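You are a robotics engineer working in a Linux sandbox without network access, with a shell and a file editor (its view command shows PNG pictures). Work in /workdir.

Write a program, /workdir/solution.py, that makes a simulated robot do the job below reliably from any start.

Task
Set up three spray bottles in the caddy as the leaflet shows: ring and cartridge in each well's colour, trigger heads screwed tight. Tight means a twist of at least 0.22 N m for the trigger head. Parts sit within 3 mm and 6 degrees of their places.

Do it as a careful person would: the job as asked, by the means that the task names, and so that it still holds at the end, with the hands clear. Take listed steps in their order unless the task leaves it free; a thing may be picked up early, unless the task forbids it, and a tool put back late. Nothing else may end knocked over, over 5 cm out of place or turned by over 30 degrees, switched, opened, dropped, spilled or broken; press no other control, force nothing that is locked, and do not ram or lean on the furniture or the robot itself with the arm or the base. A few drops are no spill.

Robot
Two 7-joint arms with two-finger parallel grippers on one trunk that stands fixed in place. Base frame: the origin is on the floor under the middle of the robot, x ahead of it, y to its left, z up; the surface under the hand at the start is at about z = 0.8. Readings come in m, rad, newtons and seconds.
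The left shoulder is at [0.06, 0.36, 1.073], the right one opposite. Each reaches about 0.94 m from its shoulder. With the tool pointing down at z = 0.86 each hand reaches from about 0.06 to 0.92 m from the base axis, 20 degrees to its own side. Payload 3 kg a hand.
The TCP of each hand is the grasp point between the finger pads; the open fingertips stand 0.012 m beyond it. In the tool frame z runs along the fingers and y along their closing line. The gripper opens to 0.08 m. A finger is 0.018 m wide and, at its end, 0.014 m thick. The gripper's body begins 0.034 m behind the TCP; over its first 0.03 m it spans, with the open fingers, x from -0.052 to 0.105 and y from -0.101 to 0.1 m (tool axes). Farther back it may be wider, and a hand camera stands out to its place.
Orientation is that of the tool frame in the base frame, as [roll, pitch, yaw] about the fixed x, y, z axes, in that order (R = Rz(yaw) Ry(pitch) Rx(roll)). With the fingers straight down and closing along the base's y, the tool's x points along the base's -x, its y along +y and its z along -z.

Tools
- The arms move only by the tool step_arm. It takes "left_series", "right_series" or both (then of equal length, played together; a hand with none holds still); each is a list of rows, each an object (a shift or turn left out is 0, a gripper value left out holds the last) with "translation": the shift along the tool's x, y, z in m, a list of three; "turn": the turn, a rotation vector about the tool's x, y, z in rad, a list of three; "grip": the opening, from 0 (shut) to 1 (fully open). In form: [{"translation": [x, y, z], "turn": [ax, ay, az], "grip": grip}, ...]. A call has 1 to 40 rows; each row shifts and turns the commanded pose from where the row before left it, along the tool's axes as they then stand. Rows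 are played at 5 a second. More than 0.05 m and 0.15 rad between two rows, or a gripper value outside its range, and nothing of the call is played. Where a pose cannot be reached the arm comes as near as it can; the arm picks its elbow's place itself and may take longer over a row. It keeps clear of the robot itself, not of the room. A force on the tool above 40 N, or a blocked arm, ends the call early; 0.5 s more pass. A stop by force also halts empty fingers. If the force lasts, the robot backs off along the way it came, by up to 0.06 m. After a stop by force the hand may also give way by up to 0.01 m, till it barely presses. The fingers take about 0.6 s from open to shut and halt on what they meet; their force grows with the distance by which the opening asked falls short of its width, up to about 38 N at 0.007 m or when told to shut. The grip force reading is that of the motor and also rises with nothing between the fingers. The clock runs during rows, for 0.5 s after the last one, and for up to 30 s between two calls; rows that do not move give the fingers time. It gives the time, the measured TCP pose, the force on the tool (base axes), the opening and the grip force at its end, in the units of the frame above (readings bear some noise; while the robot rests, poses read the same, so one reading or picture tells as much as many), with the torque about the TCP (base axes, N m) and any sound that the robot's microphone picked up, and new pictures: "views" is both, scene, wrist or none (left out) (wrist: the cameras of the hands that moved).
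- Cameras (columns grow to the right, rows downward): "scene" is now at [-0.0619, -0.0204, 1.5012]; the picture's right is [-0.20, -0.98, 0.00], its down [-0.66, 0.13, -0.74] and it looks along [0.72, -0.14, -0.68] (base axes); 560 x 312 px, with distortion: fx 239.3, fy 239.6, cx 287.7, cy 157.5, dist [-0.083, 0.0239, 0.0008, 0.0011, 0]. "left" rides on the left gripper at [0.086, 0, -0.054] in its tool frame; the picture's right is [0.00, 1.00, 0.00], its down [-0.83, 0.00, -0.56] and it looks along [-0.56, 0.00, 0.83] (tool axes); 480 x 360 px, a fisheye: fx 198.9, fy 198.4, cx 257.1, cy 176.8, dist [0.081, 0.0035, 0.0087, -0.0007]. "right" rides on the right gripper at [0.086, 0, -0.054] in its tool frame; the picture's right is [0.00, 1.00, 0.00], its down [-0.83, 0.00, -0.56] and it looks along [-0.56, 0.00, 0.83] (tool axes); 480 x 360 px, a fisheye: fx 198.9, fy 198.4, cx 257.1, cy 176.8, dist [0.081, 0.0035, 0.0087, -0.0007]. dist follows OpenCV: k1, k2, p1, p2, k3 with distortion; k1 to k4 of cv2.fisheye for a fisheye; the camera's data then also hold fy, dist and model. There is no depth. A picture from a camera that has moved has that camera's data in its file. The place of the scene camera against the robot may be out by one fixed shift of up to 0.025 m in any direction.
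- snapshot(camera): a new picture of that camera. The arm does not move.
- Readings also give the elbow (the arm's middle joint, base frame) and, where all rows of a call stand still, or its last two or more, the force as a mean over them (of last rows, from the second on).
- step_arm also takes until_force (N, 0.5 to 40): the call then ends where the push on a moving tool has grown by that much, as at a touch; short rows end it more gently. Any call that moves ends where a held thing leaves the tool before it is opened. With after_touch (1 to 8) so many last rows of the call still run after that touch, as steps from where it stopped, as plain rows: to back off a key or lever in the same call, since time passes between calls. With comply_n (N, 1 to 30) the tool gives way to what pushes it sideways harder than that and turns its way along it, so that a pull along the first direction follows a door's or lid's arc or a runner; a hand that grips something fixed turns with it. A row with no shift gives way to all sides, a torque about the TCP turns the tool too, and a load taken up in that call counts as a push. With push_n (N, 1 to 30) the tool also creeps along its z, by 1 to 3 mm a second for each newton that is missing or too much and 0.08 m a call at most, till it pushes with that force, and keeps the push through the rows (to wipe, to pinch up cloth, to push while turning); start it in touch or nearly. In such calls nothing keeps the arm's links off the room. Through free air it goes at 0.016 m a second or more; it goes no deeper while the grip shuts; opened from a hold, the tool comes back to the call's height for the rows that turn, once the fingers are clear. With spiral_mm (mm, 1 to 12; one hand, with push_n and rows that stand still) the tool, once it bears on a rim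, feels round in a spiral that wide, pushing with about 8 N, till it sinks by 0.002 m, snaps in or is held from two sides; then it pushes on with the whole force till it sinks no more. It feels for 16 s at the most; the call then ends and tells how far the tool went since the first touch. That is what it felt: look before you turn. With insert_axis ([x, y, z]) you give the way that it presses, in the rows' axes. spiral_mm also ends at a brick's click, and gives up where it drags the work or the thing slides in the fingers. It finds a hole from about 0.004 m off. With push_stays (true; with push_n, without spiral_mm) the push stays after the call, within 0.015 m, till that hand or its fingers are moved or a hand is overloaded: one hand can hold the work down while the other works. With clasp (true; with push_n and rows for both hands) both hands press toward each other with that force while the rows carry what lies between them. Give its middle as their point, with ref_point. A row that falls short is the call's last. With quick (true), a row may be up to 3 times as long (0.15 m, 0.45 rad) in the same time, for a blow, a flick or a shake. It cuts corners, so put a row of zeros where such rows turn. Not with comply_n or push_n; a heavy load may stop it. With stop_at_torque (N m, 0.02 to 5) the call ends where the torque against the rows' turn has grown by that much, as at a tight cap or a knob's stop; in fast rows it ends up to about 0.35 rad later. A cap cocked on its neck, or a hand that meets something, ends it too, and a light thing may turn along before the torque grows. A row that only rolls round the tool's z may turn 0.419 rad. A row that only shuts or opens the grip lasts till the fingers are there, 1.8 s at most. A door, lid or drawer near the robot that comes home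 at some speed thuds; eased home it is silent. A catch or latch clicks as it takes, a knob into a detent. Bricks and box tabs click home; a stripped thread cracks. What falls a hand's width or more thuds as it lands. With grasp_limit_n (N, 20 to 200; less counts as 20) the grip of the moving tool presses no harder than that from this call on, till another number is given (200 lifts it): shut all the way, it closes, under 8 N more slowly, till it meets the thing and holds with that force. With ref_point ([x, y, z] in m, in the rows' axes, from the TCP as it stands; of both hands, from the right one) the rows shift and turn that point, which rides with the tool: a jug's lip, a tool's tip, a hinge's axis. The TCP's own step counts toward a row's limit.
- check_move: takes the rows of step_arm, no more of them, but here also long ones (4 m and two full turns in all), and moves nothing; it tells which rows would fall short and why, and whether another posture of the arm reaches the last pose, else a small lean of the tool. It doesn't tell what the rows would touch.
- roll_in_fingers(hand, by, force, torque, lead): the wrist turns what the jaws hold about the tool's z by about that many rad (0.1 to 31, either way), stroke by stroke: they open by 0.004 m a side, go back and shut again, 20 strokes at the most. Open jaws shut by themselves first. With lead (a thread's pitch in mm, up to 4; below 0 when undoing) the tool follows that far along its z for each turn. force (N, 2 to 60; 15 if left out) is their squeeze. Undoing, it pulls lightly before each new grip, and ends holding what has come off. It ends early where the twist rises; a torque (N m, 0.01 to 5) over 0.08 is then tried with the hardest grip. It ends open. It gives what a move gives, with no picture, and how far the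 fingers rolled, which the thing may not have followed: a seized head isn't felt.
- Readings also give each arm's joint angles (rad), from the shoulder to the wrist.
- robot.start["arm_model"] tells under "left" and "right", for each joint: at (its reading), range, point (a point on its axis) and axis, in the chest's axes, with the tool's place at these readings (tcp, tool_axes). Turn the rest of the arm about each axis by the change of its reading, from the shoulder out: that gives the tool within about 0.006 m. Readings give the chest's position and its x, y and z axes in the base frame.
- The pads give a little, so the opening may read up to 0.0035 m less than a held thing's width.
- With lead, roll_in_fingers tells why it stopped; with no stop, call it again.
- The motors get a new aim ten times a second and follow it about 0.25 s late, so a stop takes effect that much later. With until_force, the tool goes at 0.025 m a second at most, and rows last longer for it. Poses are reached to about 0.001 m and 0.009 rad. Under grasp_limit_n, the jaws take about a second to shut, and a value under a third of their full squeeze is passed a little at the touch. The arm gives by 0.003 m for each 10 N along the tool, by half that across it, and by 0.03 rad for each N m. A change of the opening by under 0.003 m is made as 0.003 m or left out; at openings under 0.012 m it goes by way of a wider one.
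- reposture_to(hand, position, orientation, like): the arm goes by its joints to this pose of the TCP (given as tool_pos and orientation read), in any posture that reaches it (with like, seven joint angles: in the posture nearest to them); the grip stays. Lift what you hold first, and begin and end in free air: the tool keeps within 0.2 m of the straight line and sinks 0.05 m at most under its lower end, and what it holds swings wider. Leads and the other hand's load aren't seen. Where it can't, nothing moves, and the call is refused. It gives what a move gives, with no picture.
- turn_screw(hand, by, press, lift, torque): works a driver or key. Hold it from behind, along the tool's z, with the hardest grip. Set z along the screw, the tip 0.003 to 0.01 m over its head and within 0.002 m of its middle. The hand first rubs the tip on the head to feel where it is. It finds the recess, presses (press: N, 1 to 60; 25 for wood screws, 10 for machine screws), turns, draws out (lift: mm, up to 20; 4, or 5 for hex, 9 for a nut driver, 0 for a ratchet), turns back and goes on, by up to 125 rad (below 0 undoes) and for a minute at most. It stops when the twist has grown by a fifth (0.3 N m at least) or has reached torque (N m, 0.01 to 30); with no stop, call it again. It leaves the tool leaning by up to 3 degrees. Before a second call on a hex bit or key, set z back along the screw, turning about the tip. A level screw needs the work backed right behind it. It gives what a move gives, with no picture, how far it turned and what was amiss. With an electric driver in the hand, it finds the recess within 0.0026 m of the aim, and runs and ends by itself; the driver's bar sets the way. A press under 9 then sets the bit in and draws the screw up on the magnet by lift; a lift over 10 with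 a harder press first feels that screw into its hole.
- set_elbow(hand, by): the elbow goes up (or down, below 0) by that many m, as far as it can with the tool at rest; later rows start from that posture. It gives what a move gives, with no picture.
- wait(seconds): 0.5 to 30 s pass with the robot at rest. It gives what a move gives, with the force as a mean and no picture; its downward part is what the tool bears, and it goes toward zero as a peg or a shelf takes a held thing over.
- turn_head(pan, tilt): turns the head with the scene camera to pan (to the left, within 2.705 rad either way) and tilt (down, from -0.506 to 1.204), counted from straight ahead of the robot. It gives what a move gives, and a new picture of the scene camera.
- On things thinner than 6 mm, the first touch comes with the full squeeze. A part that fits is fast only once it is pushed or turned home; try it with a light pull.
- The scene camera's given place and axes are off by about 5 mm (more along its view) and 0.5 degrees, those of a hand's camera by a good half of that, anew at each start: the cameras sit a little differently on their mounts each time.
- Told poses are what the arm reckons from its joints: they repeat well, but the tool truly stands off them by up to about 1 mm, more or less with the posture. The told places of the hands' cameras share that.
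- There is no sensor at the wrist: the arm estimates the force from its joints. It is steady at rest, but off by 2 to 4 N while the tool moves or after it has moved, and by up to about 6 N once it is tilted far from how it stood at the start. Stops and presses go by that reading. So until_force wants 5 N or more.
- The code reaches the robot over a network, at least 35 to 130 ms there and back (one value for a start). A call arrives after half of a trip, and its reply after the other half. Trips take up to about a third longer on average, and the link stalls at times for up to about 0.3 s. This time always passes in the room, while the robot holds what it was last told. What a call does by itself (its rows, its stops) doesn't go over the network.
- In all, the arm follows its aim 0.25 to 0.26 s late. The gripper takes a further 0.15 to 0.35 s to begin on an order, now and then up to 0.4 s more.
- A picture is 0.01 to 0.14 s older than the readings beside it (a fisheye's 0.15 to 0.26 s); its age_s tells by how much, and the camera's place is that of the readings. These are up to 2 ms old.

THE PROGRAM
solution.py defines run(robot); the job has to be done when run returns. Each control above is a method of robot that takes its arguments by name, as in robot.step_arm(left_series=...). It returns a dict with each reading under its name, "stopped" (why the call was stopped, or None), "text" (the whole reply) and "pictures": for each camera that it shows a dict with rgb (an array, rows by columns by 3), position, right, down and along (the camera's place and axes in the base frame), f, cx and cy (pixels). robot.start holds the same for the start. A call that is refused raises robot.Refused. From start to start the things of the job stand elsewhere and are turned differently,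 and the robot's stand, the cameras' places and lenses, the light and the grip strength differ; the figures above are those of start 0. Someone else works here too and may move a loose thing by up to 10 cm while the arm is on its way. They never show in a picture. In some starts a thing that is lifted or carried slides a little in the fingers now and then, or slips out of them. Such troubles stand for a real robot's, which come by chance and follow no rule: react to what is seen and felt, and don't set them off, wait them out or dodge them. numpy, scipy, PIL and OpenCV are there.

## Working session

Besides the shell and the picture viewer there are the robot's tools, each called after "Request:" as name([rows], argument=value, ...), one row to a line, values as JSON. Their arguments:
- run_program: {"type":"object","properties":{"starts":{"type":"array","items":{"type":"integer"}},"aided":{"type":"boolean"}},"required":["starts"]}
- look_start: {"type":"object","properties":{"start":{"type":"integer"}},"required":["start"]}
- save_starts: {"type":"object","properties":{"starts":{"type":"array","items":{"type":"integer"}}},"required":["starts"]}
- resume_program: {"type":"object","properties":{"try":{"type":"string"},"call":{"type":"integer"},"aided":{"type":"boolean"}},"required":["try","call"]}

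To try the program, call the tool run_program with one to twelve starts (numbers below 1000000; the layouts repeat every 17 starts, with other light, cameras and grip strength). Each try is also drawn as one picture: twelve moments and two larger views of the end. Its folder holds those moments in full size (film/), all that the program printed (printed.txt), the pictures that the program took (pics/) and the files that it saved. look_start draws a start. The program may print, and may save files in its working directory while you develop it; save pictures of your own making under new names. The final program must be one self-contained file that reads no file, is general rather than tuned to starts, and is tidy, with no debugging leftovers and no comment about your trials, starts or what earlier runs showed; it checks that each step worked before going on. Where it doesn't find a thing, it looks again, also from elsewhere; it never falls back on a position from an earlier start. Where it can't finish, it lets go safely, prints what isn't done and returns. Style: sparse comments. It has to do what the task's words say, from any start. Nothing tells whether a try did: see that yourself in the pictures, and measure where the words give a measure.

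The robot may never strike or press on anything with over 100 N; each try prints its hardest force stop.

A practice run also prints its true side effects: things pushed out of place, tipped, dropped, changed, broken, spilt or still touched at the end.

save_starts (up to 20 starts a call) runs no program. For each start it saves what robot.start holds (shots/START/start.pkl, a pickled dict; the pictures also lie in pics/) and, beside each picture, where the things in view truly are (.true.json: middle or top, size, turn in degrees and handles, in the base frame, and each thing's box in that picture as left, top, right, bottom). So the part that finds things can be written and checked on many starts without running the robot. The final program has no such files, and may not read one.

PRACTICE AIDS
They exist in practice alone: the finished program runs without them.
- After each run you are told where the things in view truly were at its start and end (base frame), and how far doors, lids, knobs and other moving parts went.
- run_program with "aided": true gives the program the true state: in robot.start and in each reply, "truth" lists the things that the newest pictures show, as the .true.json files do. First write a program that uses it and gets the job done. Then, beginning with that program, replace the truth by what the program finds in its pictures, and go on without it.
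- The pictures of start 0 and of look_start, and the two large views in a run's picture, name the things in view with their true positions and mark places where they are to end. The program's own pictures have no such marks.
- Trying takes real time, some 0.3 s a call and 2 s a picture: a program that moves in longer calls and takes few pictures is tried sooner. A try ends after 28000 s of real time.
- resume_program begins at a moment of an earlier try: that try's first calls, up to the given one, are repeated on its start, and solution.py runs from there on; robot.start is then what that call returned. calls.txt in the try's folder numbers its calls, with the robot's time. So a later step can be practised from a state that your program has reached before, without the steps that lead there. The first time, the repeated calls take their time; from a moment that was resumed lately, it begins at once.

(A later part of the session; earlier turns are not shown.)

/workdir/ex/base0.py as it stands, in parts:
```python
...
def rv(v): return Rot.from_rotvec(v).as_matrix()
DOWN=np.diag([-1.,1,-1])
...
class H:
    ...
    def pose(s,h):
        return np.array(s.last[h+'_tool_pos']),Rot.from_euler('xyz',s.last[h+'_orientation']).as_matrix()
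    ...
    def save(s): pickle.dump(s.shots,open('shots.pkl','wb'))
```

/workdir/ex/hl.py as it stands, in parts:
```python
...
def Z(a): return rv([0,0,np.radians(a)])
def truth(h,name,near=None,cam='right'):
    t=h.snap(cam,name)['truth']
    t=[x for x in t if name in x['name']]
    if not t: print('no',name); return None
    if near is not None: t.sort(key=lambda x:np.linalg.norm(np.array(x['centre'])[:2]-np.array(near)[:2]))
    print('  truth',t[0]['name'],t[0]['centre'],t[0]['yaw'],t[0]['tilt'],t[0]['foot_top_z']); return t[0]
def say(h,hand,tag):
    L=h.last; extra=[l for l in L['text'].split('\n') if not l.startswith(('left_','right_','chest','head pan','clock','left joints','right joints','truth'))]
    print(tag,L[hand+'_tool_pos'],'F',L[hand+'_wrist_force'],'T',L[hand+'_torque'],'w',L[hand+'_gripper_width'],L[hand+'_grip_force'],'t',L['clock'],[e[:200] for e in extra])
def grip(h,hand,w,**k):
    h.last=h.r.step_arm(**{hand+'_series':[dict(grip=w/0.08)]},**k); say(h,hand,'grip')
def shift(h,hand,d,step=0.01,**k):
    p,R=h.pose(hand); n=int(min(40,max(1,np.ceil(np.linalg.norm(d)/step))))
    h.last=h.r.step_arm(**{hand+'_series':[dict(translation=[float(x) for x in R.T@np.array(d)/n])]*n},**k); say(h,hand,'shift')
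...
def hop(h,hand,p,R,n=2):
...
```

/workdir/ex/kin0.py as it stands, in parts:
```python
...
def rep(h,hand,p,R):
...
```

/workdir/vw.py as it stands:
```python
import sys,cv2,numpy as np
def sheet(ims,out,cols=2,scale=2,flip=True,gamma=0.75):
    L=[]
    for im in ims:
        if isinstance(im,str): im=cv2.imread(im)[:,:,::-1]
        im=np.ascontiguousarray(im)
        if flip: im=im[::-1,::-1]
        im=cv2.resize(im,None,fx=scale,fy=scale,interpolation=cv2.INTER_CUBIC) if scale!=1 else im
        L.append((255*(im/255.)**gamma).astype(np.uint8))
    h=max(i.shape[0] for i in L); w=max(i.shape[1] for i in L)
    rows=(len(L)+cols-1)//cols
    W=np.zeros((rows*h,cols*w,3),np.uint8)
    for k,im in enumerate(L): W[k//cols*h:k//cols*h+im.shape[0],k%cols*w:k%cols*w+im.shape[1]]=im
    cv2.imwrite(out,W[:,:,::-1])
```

View /workdir/v/a.png

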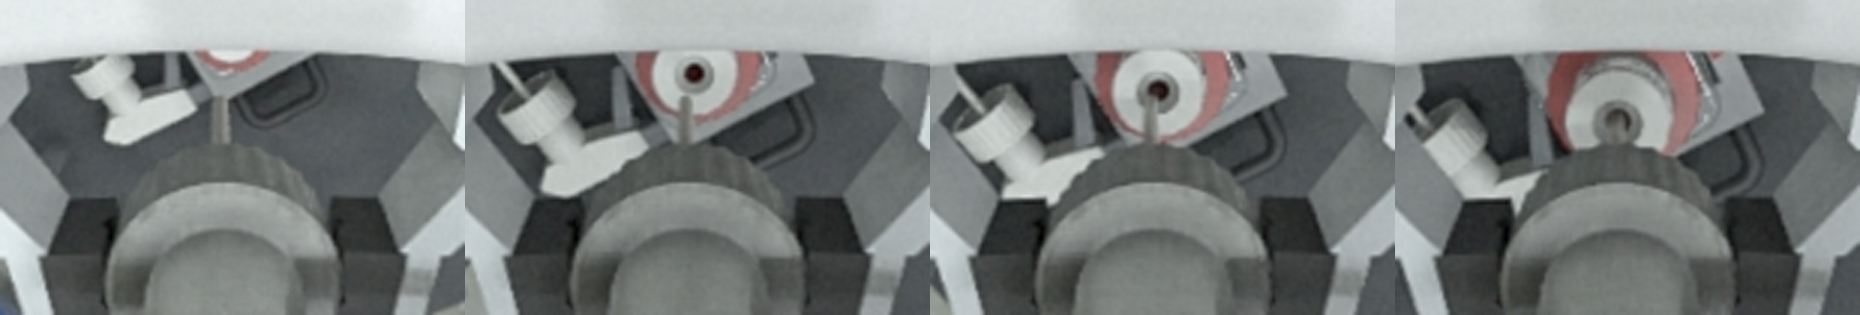

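Request:
resume_program(try="008_start14", call=84, aided=true)

```text
start 14: the program ran to its end; ended at 134 s after 31 calls; force stops 0; side effects: caddy ring0 is still touched; picture: runs/009_start14/film.png
truly, at the start (base frame, m): square bottle middle [0.416, -0.118, 0.87], turned 83.0 degrees; red code ring middle [0.526, -0.458, 0.818], turned 45.0 degrees; red refill cartridge middle [0.419, -0.332, 0.836], turned 67.0 degrees; square bottle middle [0.452, 0.271, 0.825], turned -179.0 degrees; blue code ring middle [0.626, -0.541, 0.818], turned 53.0 degrees; blue refill cartridge middle [0.69, -0.468, 0.836], turned -82.0 degrees; square bottle middle [0.478, 0.089, 0.87], turned -39.0 degrees; green code ring middle [0.436, -0.225, 0.818], turned 171.0 degrees; green refill cartridge middle [0.641, -0.234, 0.836], turned 0.0 degrees; trigger head middle [0.724, -0.276, 0.824], turned -13.0 degrees; trigger head middle [0.611, 0.08, 0.836], turned 161.0 degrees; trigger head middle [0.609, -0.113, 0.836], turned 84.0 degrees; bottle caddy middle [0.535, -0.18, 0.833], turned -90.0 degrees; bottle caddy leaflet middle [0.572, 0.481, 0.933], turned -88.0 degrees; bottle caddy board middle [0.57, -0.18, 0.863], turned -90.0 degrees
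truly, at the end (base frame, m): square bottle middle [0.519, -0.1, 0.874], turned 92.0 degrees; red code ring middle [0.517, -0.1, 0.908], turned 40.0 degrees; red refill cartridge middle [0.517, -0.1, 0.91], turned 69.0 degrees; square bottle middle [0.452, 0.271, 0.825], turned -179.0 degrees; blue code ring middle [0.626, -0.541, 0.818], turned 53.0 degrees; blue refill cartridge middle [0.69, -0.468, 0.836], turned -82.0 degrees; square bottle middle [0.524, -0.199, 0.874], turned -87.0 degrees; green code ring middle [0.436, -0.225, 0.818], turned 171.0 degrees; green refill cartridge middle [0.641, -0.234, 0.836], turned 0.0 degrees; trigger head middle [0.724, -0.276, 0.824], turned -13.0 degrees; trigger head middle [0.355, -0.008, 0.813], turned 23.0 degrees; trigger head middle [0.609, -0.113, 0.836], turned 84.0 degrees; bottle caddy middle [0.524, -0.199, 0.833], turned -87.0 degrees; bottle caddy board middle [0.57, -0.18, 0.863], turned -90.0 degrees; sponge middle [0.841, -0.261, 0.816]; plastic tray middle [0.91, -0.04, 0.826], turned -90.0 degrees
truly, parts that move: blue nozzle turns from 0 (shut) to 90 (open) degrees: 0 at the start, 0 to 0 on the way, 0 at the end; blue trigger turns from 0 (shut) to 30 (open) degrees: -0 at the start, -0 to -0 on the way, -0 at the end
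 -1.9] T [0.2, -0.47, -0.21] w 0.0458 0.0 t 107.9 []
  truth trigger head [0.521, -0.072, 0.911] -122.0 3 [0.832, 0.991]
shift [0.5058, -0.1315, 0.9497] F [2.7, 4.5, -2.4] T [0.41, -0.41, -0.13] w 0.046 0.6 t 110.0 []
  truth trigger head [0.501, -0.105, 0.921] -93.0 12 [0.837, 1.004]
shift [0.5051, -0.1327, 1.0689] F [1.6, 1.7, -2.6] T [0.4, -0.48, -0.09] w 0.0458 0.1 t 111.4 []
nozzle -143.92398844363146
hop [ 0.35 -0.01  0.18  2.    0.    1.15 -2.56] [ 0.536 -0.08   1.1  ] 5.0
  truth trigger head [0.609, -0.113, 0.836] 84.0 101 [0.803, 0.869]
right rep [ 0.536 -0.08   1.039] ik 0.0 q [ 0.36  0.05  0.18  2.1  -0.01  1.   -2.55] dq 0.048 err [0.  0.4 0. ] [-0.     0.    -0.004] fk [-0.3  0.1  0.1] dt 1.1 None
  truth trigger head [0.609, -0.113, 0.836] 84.0 101 [0.803, 0.869]
shift [0.5358, -0.0794, 0.9922] F [0.6, 0.3, 0.4] T [0.14, -0.1, -0.17] w 0.0458 0.0 t 119.2 []
grip [0.5358, -0.0795, 0.9921] F [0.6, 0.2, 0.3] T [0.15, -0.09, -0.16] w 0.0 21.4 t 120.5 []
  truth trigger head [0.609, -0.113, 0.836] 84.0 101 [0.803, 0.869]
still [0.5357, -0.0795, 0.9812] F [0.6, -0.1, -0.9] T [0.04, -0.23, 0.07] w 0.0 21.0 t 122.2 []
turn j7=-1.93 [0.5363, -0.0794, 0.9726] F [1.6, 1.0, -0.5] T [-0.03, 0.0, -0.08] w 0.0 21.1 t 123.5 []
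  truth trigger head [0.609, -0.113, 0.836] 84.0 101 [0.803, 0.869]
turn j7=-1.33 [0.5357, -0.0792, 0.958] F [1.5, 1.2, 0.6] T [0.04, -0.01, -0.08] w 0.0 21.1 t 125.3 []
  truth trigger head [0.609, -0.113, 0.836] 84.0 101 [0.803, 0.869]
turn j7=-0.73 [0.5356, -0.0796, 0.9498] F [2.3, 0.5, -0.9] T [0.09, 0.17, 0.05] w 0.0 21.9 t 126.8 []
  truth trigger head [0.609, -0.113, 0.836] 84.0 101 [0.803, 0.869]
turn j7=-0.14 [0.5358, -0.0799, 0.9401] F [1.0, 1.6, -0.1] T [-0.1, -0.04, 0.03] w 0.0 20.7 t 128.2 []
  truth trigger head [0.609, -0.113, 0.836] 84.0 101 [0.803, 0.869]
turn j7=0.45 [0.5358, -0.0796, 0.9309] F [1.9, 1.0, -0.5] T [0.05, -0.06, 0.05] w 0.0 20.8 t 129.6 []
  truth trigger head [0.609, -0.113, 0.836] 84.0 101 [0.803, 0.869]
turn j7=1.04 [0.536, -0.0786, 0.9276] F [1.9, 1.7, 4.9] T [-0.08, -0.1, 0.2] w 0.0 20.6 t 131.1 []
  truth trigger head [0.609, -0.113, 0.836] 84.0 101 [0.803, 0.869]
turn j7=1.62 [0.5364, -0.0788, 0.9273] F [4.2, 3.2, 5.2] T [-0.26, -0.12, 0.1] w 0.0 21.8 t 132.5 []
  truth trigger head [0.609, -0.113, 0.836] 84.0 101 [0.803, 0.869]
turn j7=2.10 [0.537, -0.0801, 0.9266] F [3.4, 1.8, 2.8] T [-0.06, -0.01, 0.06] w 0.0 21.1 t 133.9 []
  truth trigger head [0.609, -0.113, 0.836] 84.0 101 [0.803, 0.869]
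```

```bash
cd /workdir; cut -c1-220 runs/009_start14/printed.txt | head -30
```

```text
shift [0.535, -0.0801, 0.945] F [0.6, 1.7, 1.3] T [-0.19, -0.4, -0.21] w 0.0348 26.5 t 106.7 ["stopped in row 8 (right hand): the force on the tool changed by as much as was asked; the commanded pose now lies on the row'
  truth trigger head [0.526, -0.072, 0.919] -120.0 1 [0.84, 0.998]
grip [0.5352, -0.0803, 0.9451] F [1.7, 2.0, -1.9] T [0.2, -0.47, -0.21] w 0.0458 0.0 t 107.9 []
  truth trigger head [0.521, -0.072, 0.911] -122.0 3 [0.832, 0.991]
shift [0.5058, -0.1315, 0.9497] F [2.7, 4.5, -2.4] T [0.41, -0.41, -0.13] w 0.046 0.6 t 110.0 []
  truth trigger head [0.501, -0.105, 0.921] -93.0 12 [0.837, 1.004]
shift [0.5051, -0.1327, 1.0689] F [1.6, 1.7, -2.6] T [0.4, -0.48, -0.09] w 0.0458 0.1 t 111.4 []
nozzle -143.92398844363146
hop [ 0.35 -0.01  0.18  2.    0.    1.15 -2.56] [ 0.536 -0.08   1.1  ] 5.0
  truth trigger head [0.609, -0.113, 0.836] 84.0 101 [0.803, 0.869]
right rep [ 0.536 -0.08   1.039] ik 0.0 q [ 0.36  0.05  0.18  2.1  -0.01  1.   -2.55] dq 0.048 err [0.  0.4 0. ] [-0.     0.    -0.004] fk [-0.3  0.1  0.1] dt 1.1 None
  truth trigger head [0.609, -0.113, 0.836] 84.0 101 [0.803, 0.869]
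shift [0.5358, -0.0794, 0.9922] F [0.6, 0.3, 0.4] T [0.14, -0.1, -0.17] w 0.0458 0.0 t 119.2 []
grip [0.5358, -0.0795, 0.9921] F [0.6, 0.2, 0.3] T [0.15, -0.09, -0.16] w 0.0 21.4 t 120.5 []
  truth trigger head [0.609, -0.113, 0.836] 84.0 101 [0.803, 0.869]
still [0.5357, -0.0795, 0.9812] F [0.6, -0.1, -0.9] T [0.04, -0.23, 0.07] w 0.0 21.0 t 122.2 []
turn j7=-1.93 [0.5363, -0.0794, 0.9726] F [1.6, 1.0, -0.5] T [-0.03, 0.0, -0.08] w 0.0 21.1 t 123.5 []
  truth trigger head [0.609, -0.113, 0.836] 84.0 101 [0.803, 0.869]
turn j7=-1.33 [0.5357, -0.0792, 0.958] F [1.5, 1.2, 0.6] T [0.04, -0.01, -0.08] w 0.0 21.1 t 125.3 []
  truth trigger head [0.609, -0.113, 0.836] 84.0 101 [0.803, 0.869]
turn j7=-0.73 [0.5356, -0.0796, 0.9498] F [2.3, 0.5, -0.9] T [0.09, 0.17, 0.05] w 0.0 21.9 t 126.8 []
  truth trigger head [0.609, -0.113, 0.836] 84.0 101 [0.803, 0.869]
turn j7=-0.14 [0.5358, -0.0799, 0.9401] F [1.0, 1.6, -0.1] T [-0.1, -0.04, 0.03] w 0.0 20.7 t 128.2 []
  truth trigger head [0.609, -0.113, 0.836] 84.0 101 [0.803, 0.869]
turn j7=0.45 [0.5358, -0.0796, 0.9309] F [1.9, 1.0, -0.5] T [0.05, -0.06, 0.05] w 0.0 20.8 t 129.6 []
  truth trigger head [0.609, -0.113, 0.836] 84.0 101 [0.803, 0.869]
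turn j7=1.04 [0.536, -0.0786, 0.9276] F [1.9, 1.7, 4.9] T [-0.08, -0.1, 0.2] w 0.0 20.6 t 131.1 []
  truth trigger head [0.609, -0.113, 0.836] 84.0 101 [0.803, 0.869]
turn j7=1.62 [0.5364, -0.0788, 0.9273] F [4.2, 3.2, 5.2] T [-0.26, -0.12, 0.1] w 0.0 21.8 t 132.5 []
  truth trigger head [0.609, -0.113, 0.836] 84.0 101 [0.803, 0.869]
```

```bash
cd /workdir
python3 -c "
from vw import *
import pickle
S=pickle.load(open('runs/009_start14/shots.pkl','rb'))
sheet([S[i]['rgb'][60:360,100:420] for i in (0,1,2)],'v/a.png',cols=3,scale=2)
"; ls runs/009_start14/film; head -90 runs/009_start14/calls.txt | tail -8
```

```text
00_93s.png
01_99s.png
02_99s.png
03_105s.png
04_111s.png
05_111s.png
06_118s.png
07_118s.png
08_125s.png
09_132s.png
10_132s.png
11_134s.png
83 104.6 s step_arm
84 104.6 s snapshot
85 106.7 s step_arm
86 106.8 s snapshot
87 107.9 s step_arm
88 108.0 s snapshot
89 110.0 s step_arm
90 110.0 s snapshot
```

View /workdir/v/a.png

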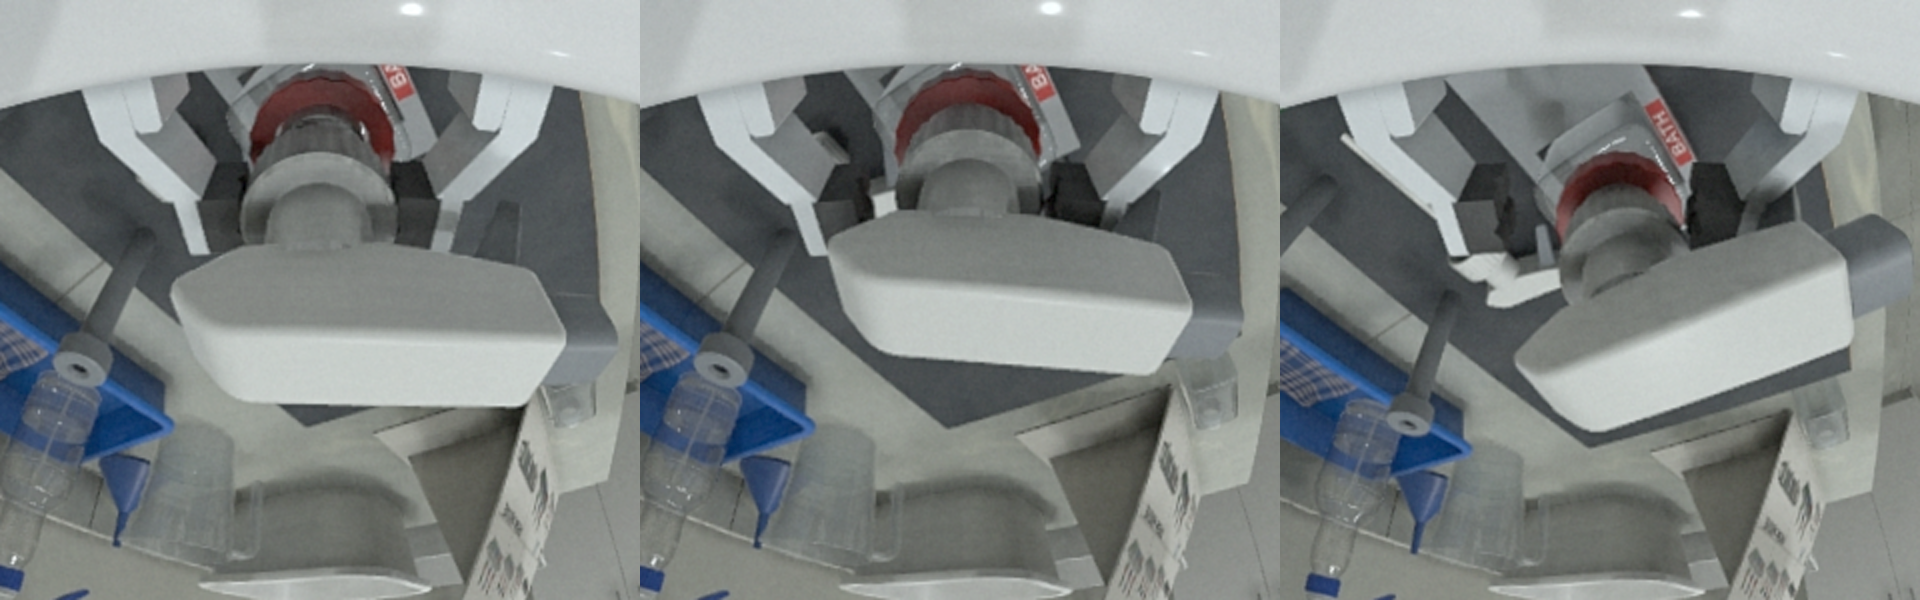

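```bash
cd /workdir; cat > ex/e8.py <<'E'
def turn(h,hand,a,n,dz=0,**k):
    h.last=h.r.step_arm(**{hand+'_series':[dict(turn=[0,0,a/n],translation=[0,0,dz/n])]*n},**k); say(h,hand,'turn j7=%.2f'%h.last[hand+'_joint angles'][6])
def run(robot):
    h=H(robot); r='right'
    W=np.array([0.536,-0.0795,0]); Pp=np.array([0.685,-0.30,0])
    shift(h,r,[0,0,0.12],0.02)
    R=Z(90+180)@rv([0,np.radians(86),0])@DOWN
    rep(h,r,Pp+[0,0,1.085],R); rep(h,r,Pp+[0,0,1.045],R); truth(h,'trigger',Pp)
    shift(h,r,[0,0,-0.025],0.005,until_force=6); truth(h,'trigger',Pp)
    shift(h,r,[0,0,-0.07],0.007,until_force=6); truth(h,'trigger',Pp)
    shift(h,r,[0,0,-0.04],0.003,until_force=6); truth(h,'trigger',Pp)
    grip(h,r,0.042); t=truth(h,'trigger',Pp)
    p,R=h.pose(r); shift(h,r,[0,0,t['centre'][2]+0.02-p[2]],0.004); shift(h,r,-R[:,2]*0.05,0.01); t=truth(h,'trigger',Pp)
    shift(h,r,[0,0,0.12],0.03)
    c=np.array(t['centre']); n=c[:2]-Pp[:2]; yaw=np.degrees(np.arctan2(n[1],n[0])); print('nozzle',yaw)
    yaw=t['yaw']+90+180*round((yaw-t['yaw']-90)/180)
    top=c[2]+0.078
    hop(h,r,Pp+[0,0,1.1],Z(yaw)@DOWN,1); truth(h,'trigger',Pp)
    rep(h,r,Pp+[0,0,top+0.04],Z(yaw)@DOWN);truth(h,'trigger',Pp)
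    shift(h,r,[0,0,-0.04-0.007],0.01); grip(h,r,0); truth(h,'trigger',Pp)
    shift(h,r,[0,0,0.14],0.015); truth(h,'trigger',Pp)
    hop(h,r,W+[0,0,1.11],Z(170)@DOWN,1); truth(h,'trigger',W)
    h.save()
E
cat ex/base0.py ex/kin0.py ex/hl.py ex/e8.py > solution.py
```

```text
(no output)
```

Request:
resume_program(try="008_start14", call=84, aided=true)

```text
start 14: the program ran to its end; ended at 140 s after 27 calls; force stops 0; side effects: none; picture: runs/010_start14/film.png
truly, at the start (base frame, m): square bottle middle [0.416, -0.118, 0.87], turned 83.0 degrees; red code ring middle [0.526, -0.458, 0.818], turned 45.0 degrees; red refill cartridge middle [0.419, -0.332, 0.836], turned 67.0 degrees; square bottle middle [0.452, 0.271, 0.825], turned -179.0 degrees; blue code ring middle [0.626, -0.541, 0.818], turned 53.0 degrees; blue refill cartridge middle [0.69, -0.468, 0.836], turned -82.0 degrees; square bottle middle [0.478, 0.089, 0.87], turned -39.0 degrees; green code ring middle [0.436, -0.225, 0.818], turned 171.0 degrees; green refill cartridge middle [0.641, -0.234, 0.836], turned 0.0 degrees; trigger head middle [0.724, -0.276, 0.824], turned -13.0 degrees; trigger head middle [0.611, 0.08, 0.836], turned 161.0 degrees; trigger head middle [0.609, -0.113, 0.836], turned 84.0 degrees; bottle caddy middle [0.535, -0.18, 0.833], turned -90.0 degrees; bottle caddy leaflet middle [0.572, 0.481, 0.933], turned -88.0 degrees; bottle caddy board middle [0.57, -0.18, 0.863], turned -90.0 degrees
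truly, at the end (base frame, m): square bottle middle [0.532, -0.085, 0.874], turned 89.0 degrees; red code ring middle [0.532, -0.085, 0.908], turned 33.0 degrees; red refill cartridge middle [0.532, -0.085, 0.911], turned 62.0 degrees; square bottle middle [0.452, 0.271, 0.825], turned -179.0 degrees; blue code ring middle [0.617, -0.547, 0.818], turned 52.0 degrees; blue refill cartridge middle [0.681, -0.476, 0.836], turned -83.0 degrees; square bottle middle [0.53, -0.185, 0.874], turned -91.0 degrees; green code ring middle [0.431, -0.229, 0.818], turned 170.0 degrees; green refill cartridge middle [0.635, -0.241, 0.836], turned -1.0 degrees; trigger head middle [0.724, -0.276, 0.824], turned -13.0 degrees; trigger head middle [0.666, -0.31, 0.894], turned -79.0 degrees; trigger head middle [0.605, -0.119, 0.836], turned 84.0 degrees; bottle caddy middle [0.53, -0.185, 0.833], turned -91.0 degrees; bottle caddy board middle [0.565, -0.186, 0.863], turned -91.0 degrees; spray head middle [0.921, 0.022, 0.945], turned -97.0 degrees; blue nozzle middle [0.928, 0.073, 1.068], turned to 0.0 degrees (shut 0.0, open 90.0)
truly, parts that move: blue nozzle turns from 0 (shut) to 90 (open) degrees: 0 at the start, 0 to 0 on the way, 0 at the end; blue trigger turns from 0 (shut) to 30 (open) degrees: -0 at the start, -0 to -0 on the way, -0 at the end; kitchen cleaner trigger turns from 0 (shut) to 20 (open) degrees: -0 at the start, -0 to -0 on the way, -0 at the end
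] ik 0.0 q [-0.26  0.53  0.01  1.74  1.35  1.71  0.84] dq 0.003 err [-0.3 -0.1  0.4] [-0.002 -0.003 -0.   ] fk [ 0.2 -0.   0.3] dt 1.8 None
  truth trigger head [0.672, -0.298, 1.02] -90.0 1 [0.941, 1.099]
shift [0.685, -0.3004, 1.026] F [2.7, 2.2, -1.6] T [0.31, -0.39, 0.12] w 0.0348 27.0 t 112.9 ["stopped in row 5 (right hand): the force on the tool changed by as much as was asked; the commanded pose now lies on the row's line, as far along as the tool got"]
  truth trigger head [0.672, -0.298, 1.001] -89.0 1 [0.922, 1.08]
shift [0.6849, -0.3004, 1.0259] F [1.3, 1.8, -0.7] T [0.22, -0.43, -0.09] w 0.0348 26.6 t 114.0 ["stopped in row 2 (right hand): the force on the tool changed by as much as was asked; the commanded pose now lies on the row's line, as far along as the tool got"]
  truth trigger head [0.672, -0.298, 1.001] -89.0 1 [0.922, 1.079]
shift [0.6853, -0.3, 0.9864] F [0.6, 1.9, -1.1] T [0.29, -0.37, -0.09] w 0.0348 26.6 t 117.4 []
  truth trigger head [0.673, -0.298, 0.961] -89.0 2 [0.882, 1.04]
grip [0.6852, -0.3, 0.9863] F [0.4, 1.9, -0.8] T [0.27, -0.37, -0.1] w 0.0416 0.1 t 118.7 []
  truth trigger head [0.67, -0.299, 0.948] -89.0 3 [0.868, 1.028]
shift [0.6853, -0.2998, 0.9682] F [1.2, 1.9, -0.7] T [0.25, -0.35, 0.06] w 0.0416 0.0 t 120.3 []
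shift [0.6857, -0.3466, 0.9707] F [3.6, 2.6, -1.9] T [0.16, -0.51, 0.08] w 0.0409 0.0 t 121.8 []
  truth trigger head [0.665, -0.315, 0.924] -66.0 3 [0.844, 1.004]
shift [0.6857, -0.3501, 1.0913] F [2.3, 1.5, -0.6] T [0.2, -0.3, -0.13] w 0.0416 0.1 t 123.3 []
nozzle -143.13010235415598
hop [ 0.02  0.23  0.09  1.7  -0.02  1.22 -3.45] [ 0.685 -0.3    1.1  ] 6.7
  truth trigger head [0.666, -0.31, 0.894] -79.0 0 [0.816, 0.972]
right rep [ 0.685 -0.3    1.042] ik 0.0 q [ 0.    0.27  0.1   1.8  -0.03  1.08 -3.44] dq 0.044 err [0.1 0.3 0. ] [ 0.     0.    -0.002] fk [0.4 0.4 0.5] dt 1.1 None
  truth trigger head [0.666, -0.31, 0.894] -79.0 0 [0.816, 0.972]
shift [0.6852, -0.3001, 0.9951] F [0.5, 1.4, -0.5] T [-0.18, -0.09, 0.14] w 0.0416 0.1 t 132.7 []
grip [0.6852, -0.3001, 0.9951] F [0.6, 1.6, -0.6] T [-0.2, -0.07, 0.15] w 0.0 18.6 t 134.6 []
  truth trigger head [0.666, -0.31, 0.894] -79.0 0 [0.816, 0.972]
shift [0.6846, -0.3003, 1.1353] F [0.9, 0.2, -0.7] T [0.09, -0.12, -0.01] w 0.0 19.4 t 137.2 []
  truth trigger head [0.666, -0.31, 0.894] -79.0 0 [0.816, 0.972]
hop [ 0.35 -0.01  0.18  1.98  0.    1.17 -2.44] [ 0.536 -0.08   1.11 ] 2.4
  truth trigger head [0.605, -0.119, 0.836] 84.0 101 [0.803, 0.869]
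```

```bash
cd /workdir; cut -c1-150 runs/010_start14/printed.txt | head -14; tail -1 runs/010_start14/calls.txt;  python3 -c "
from vw import *
import pickle
S=pickle.load(open('runs/010_start14/shots.pkl','rb'))
sheet([S[i]['rgb'][90:350,130:390] for i in (0,3,4,5,6,7,8,10)],'v/a.png',cols=4,scale=1.9)
"
```

```text
shift [0.5353, -0.0804, 1.085] F [1.6, 2.3, -3.1] T [0.43, -0.56, -0.17] w 0.0348 26.5 t 106.4 []
right rep [ 0.685 -0.3    1.085] ik 0.0 q [-0.25  0.47  0.    1.74  1.36  1.73  0.9 ] dq 0.004 err [ 0.   0.9 -0.1] [-0.002 -0.002  0.003] fk [-0.2 -0
right rep [ 0.685 -0.3    1.045] ik 0.0 q [-0.26  0.53  0.01  1.74  1.35  1.71  0.84] dq 0.003 err [-0.3 -0.1  0.4] [-0.002 -0.003 -0.   ] fk [ 0.2 -0
  truth trigger head [0.672, -0.298, 1.02] -90.0 1 [0.941, 1.099]
shift [0.685, -0.3004, 1.026] F [2.7, 2.2, -1.6] T [0.31, -0.39, 0.12] w 0.0348 27.0 t 112.9 ["stopped in row 5 (right hand): the force on the tool ch
  truth trigger head [0.672, -0.298, 1.001] -89.0 1 [0.922, 1.08]
shift [0.6849, -0.3004, 1.0259] F [1.3, 1.8, -0.7] T [0.22, -0.43, -0.09] w 0.0348 26.6 t 114.0 ["stopped in row 2 (right hand): the force on the tool
  truth trigger head [0.672, -0.298, 1.001] -89.0 1 [0.922, 1.079]
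shift [0.6853, -0.3, 0.9864] F [0.6, 1.9, -1.1] T [0.29, -0.37, -0.09] w 0.0348 26.6 t 117.4 []
  truth trigger head [0.673, -0.298, 0.961] -89.0 2 [0.882, 1.04]
grip [0.6852, -0.3, 0.9863] F [0.4, 1.9, -0.8] T [0.27, -0.37, -0.1] w 0.0416 0.1 t 118.7 []
  truth trigger head [0.67, -0.299, 0.948] -89.0 3 [0.868, 1.028]
shift [0.6853, -0.2998, 0.9682] F [1.2, 1.9, -0.7] T [0.25, -0.35, 0.06] w 0.0416 0.0 t 120.3 []
shift [0.6857, -0.3466, 0.9707] F [3.6, 2.6, -1.9] T [0.16, -0.51, 0.08] w 0.0409 0.0 t 121.8 []
111 139.7 s snapshot
```

View /workdir/v/a.png

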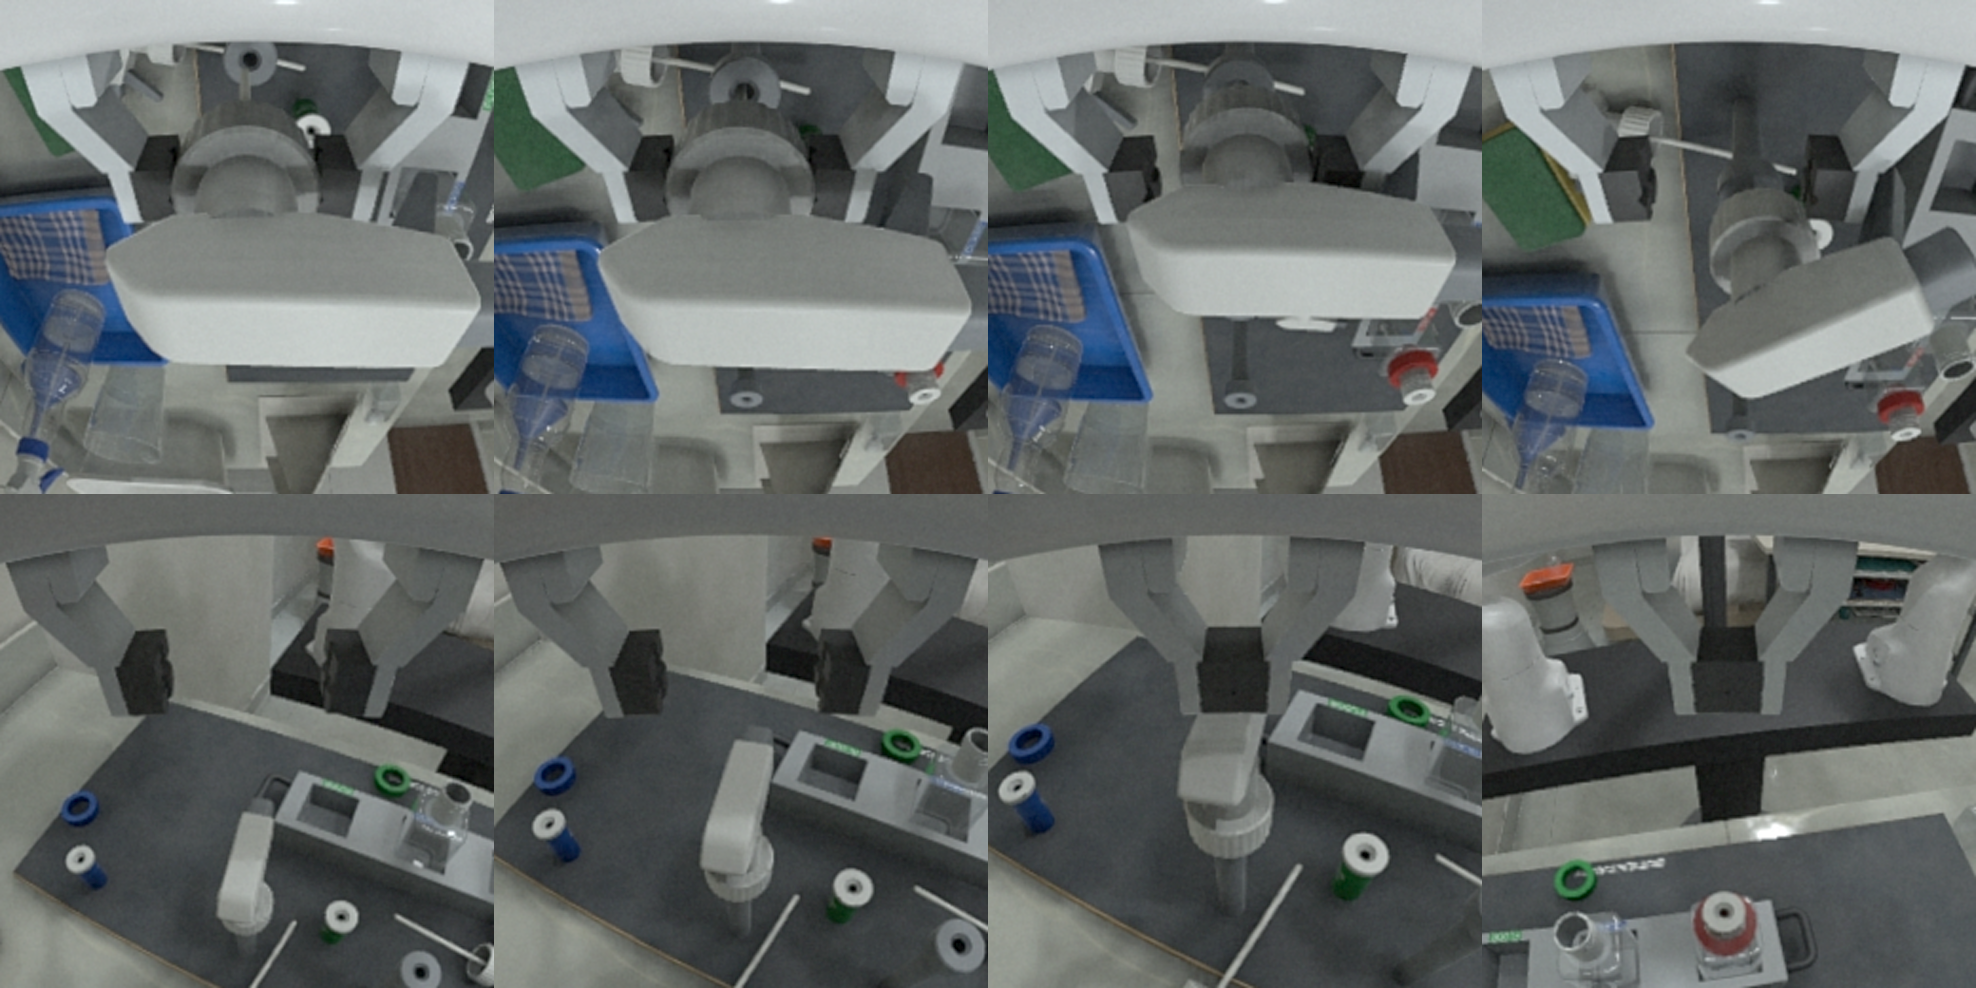

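```bash
cd /workdir; ls; ls runs; wc -l ex/*.py
```

```text
ex
pics
runs
shots
solution.py
src
start0
tr.py
v
vw.py
002_start7
003_start0
004_start14
005_start14
006_start14
007_start14
008_start14
009_start14
010_start14
   40 ex/base0.py
   26 ex/cam.py
   17 ex/e1.py
   36 ex/e2.py
   32 ex/e3.py
   28 ex/e4.py
   19 ex/e5.py
   11 ex/e6.py
   20 ex/e7.py
   23 ex/e8.py
   26 ex/hl.py
   11 ex/k1.py
   42 ex/kin0.py
   48 ex/m1.py
   24 ex/m2.py
   19 ex/m3.py
   10 ex/m4.py
   36 ex/m5.py
  468 total
```

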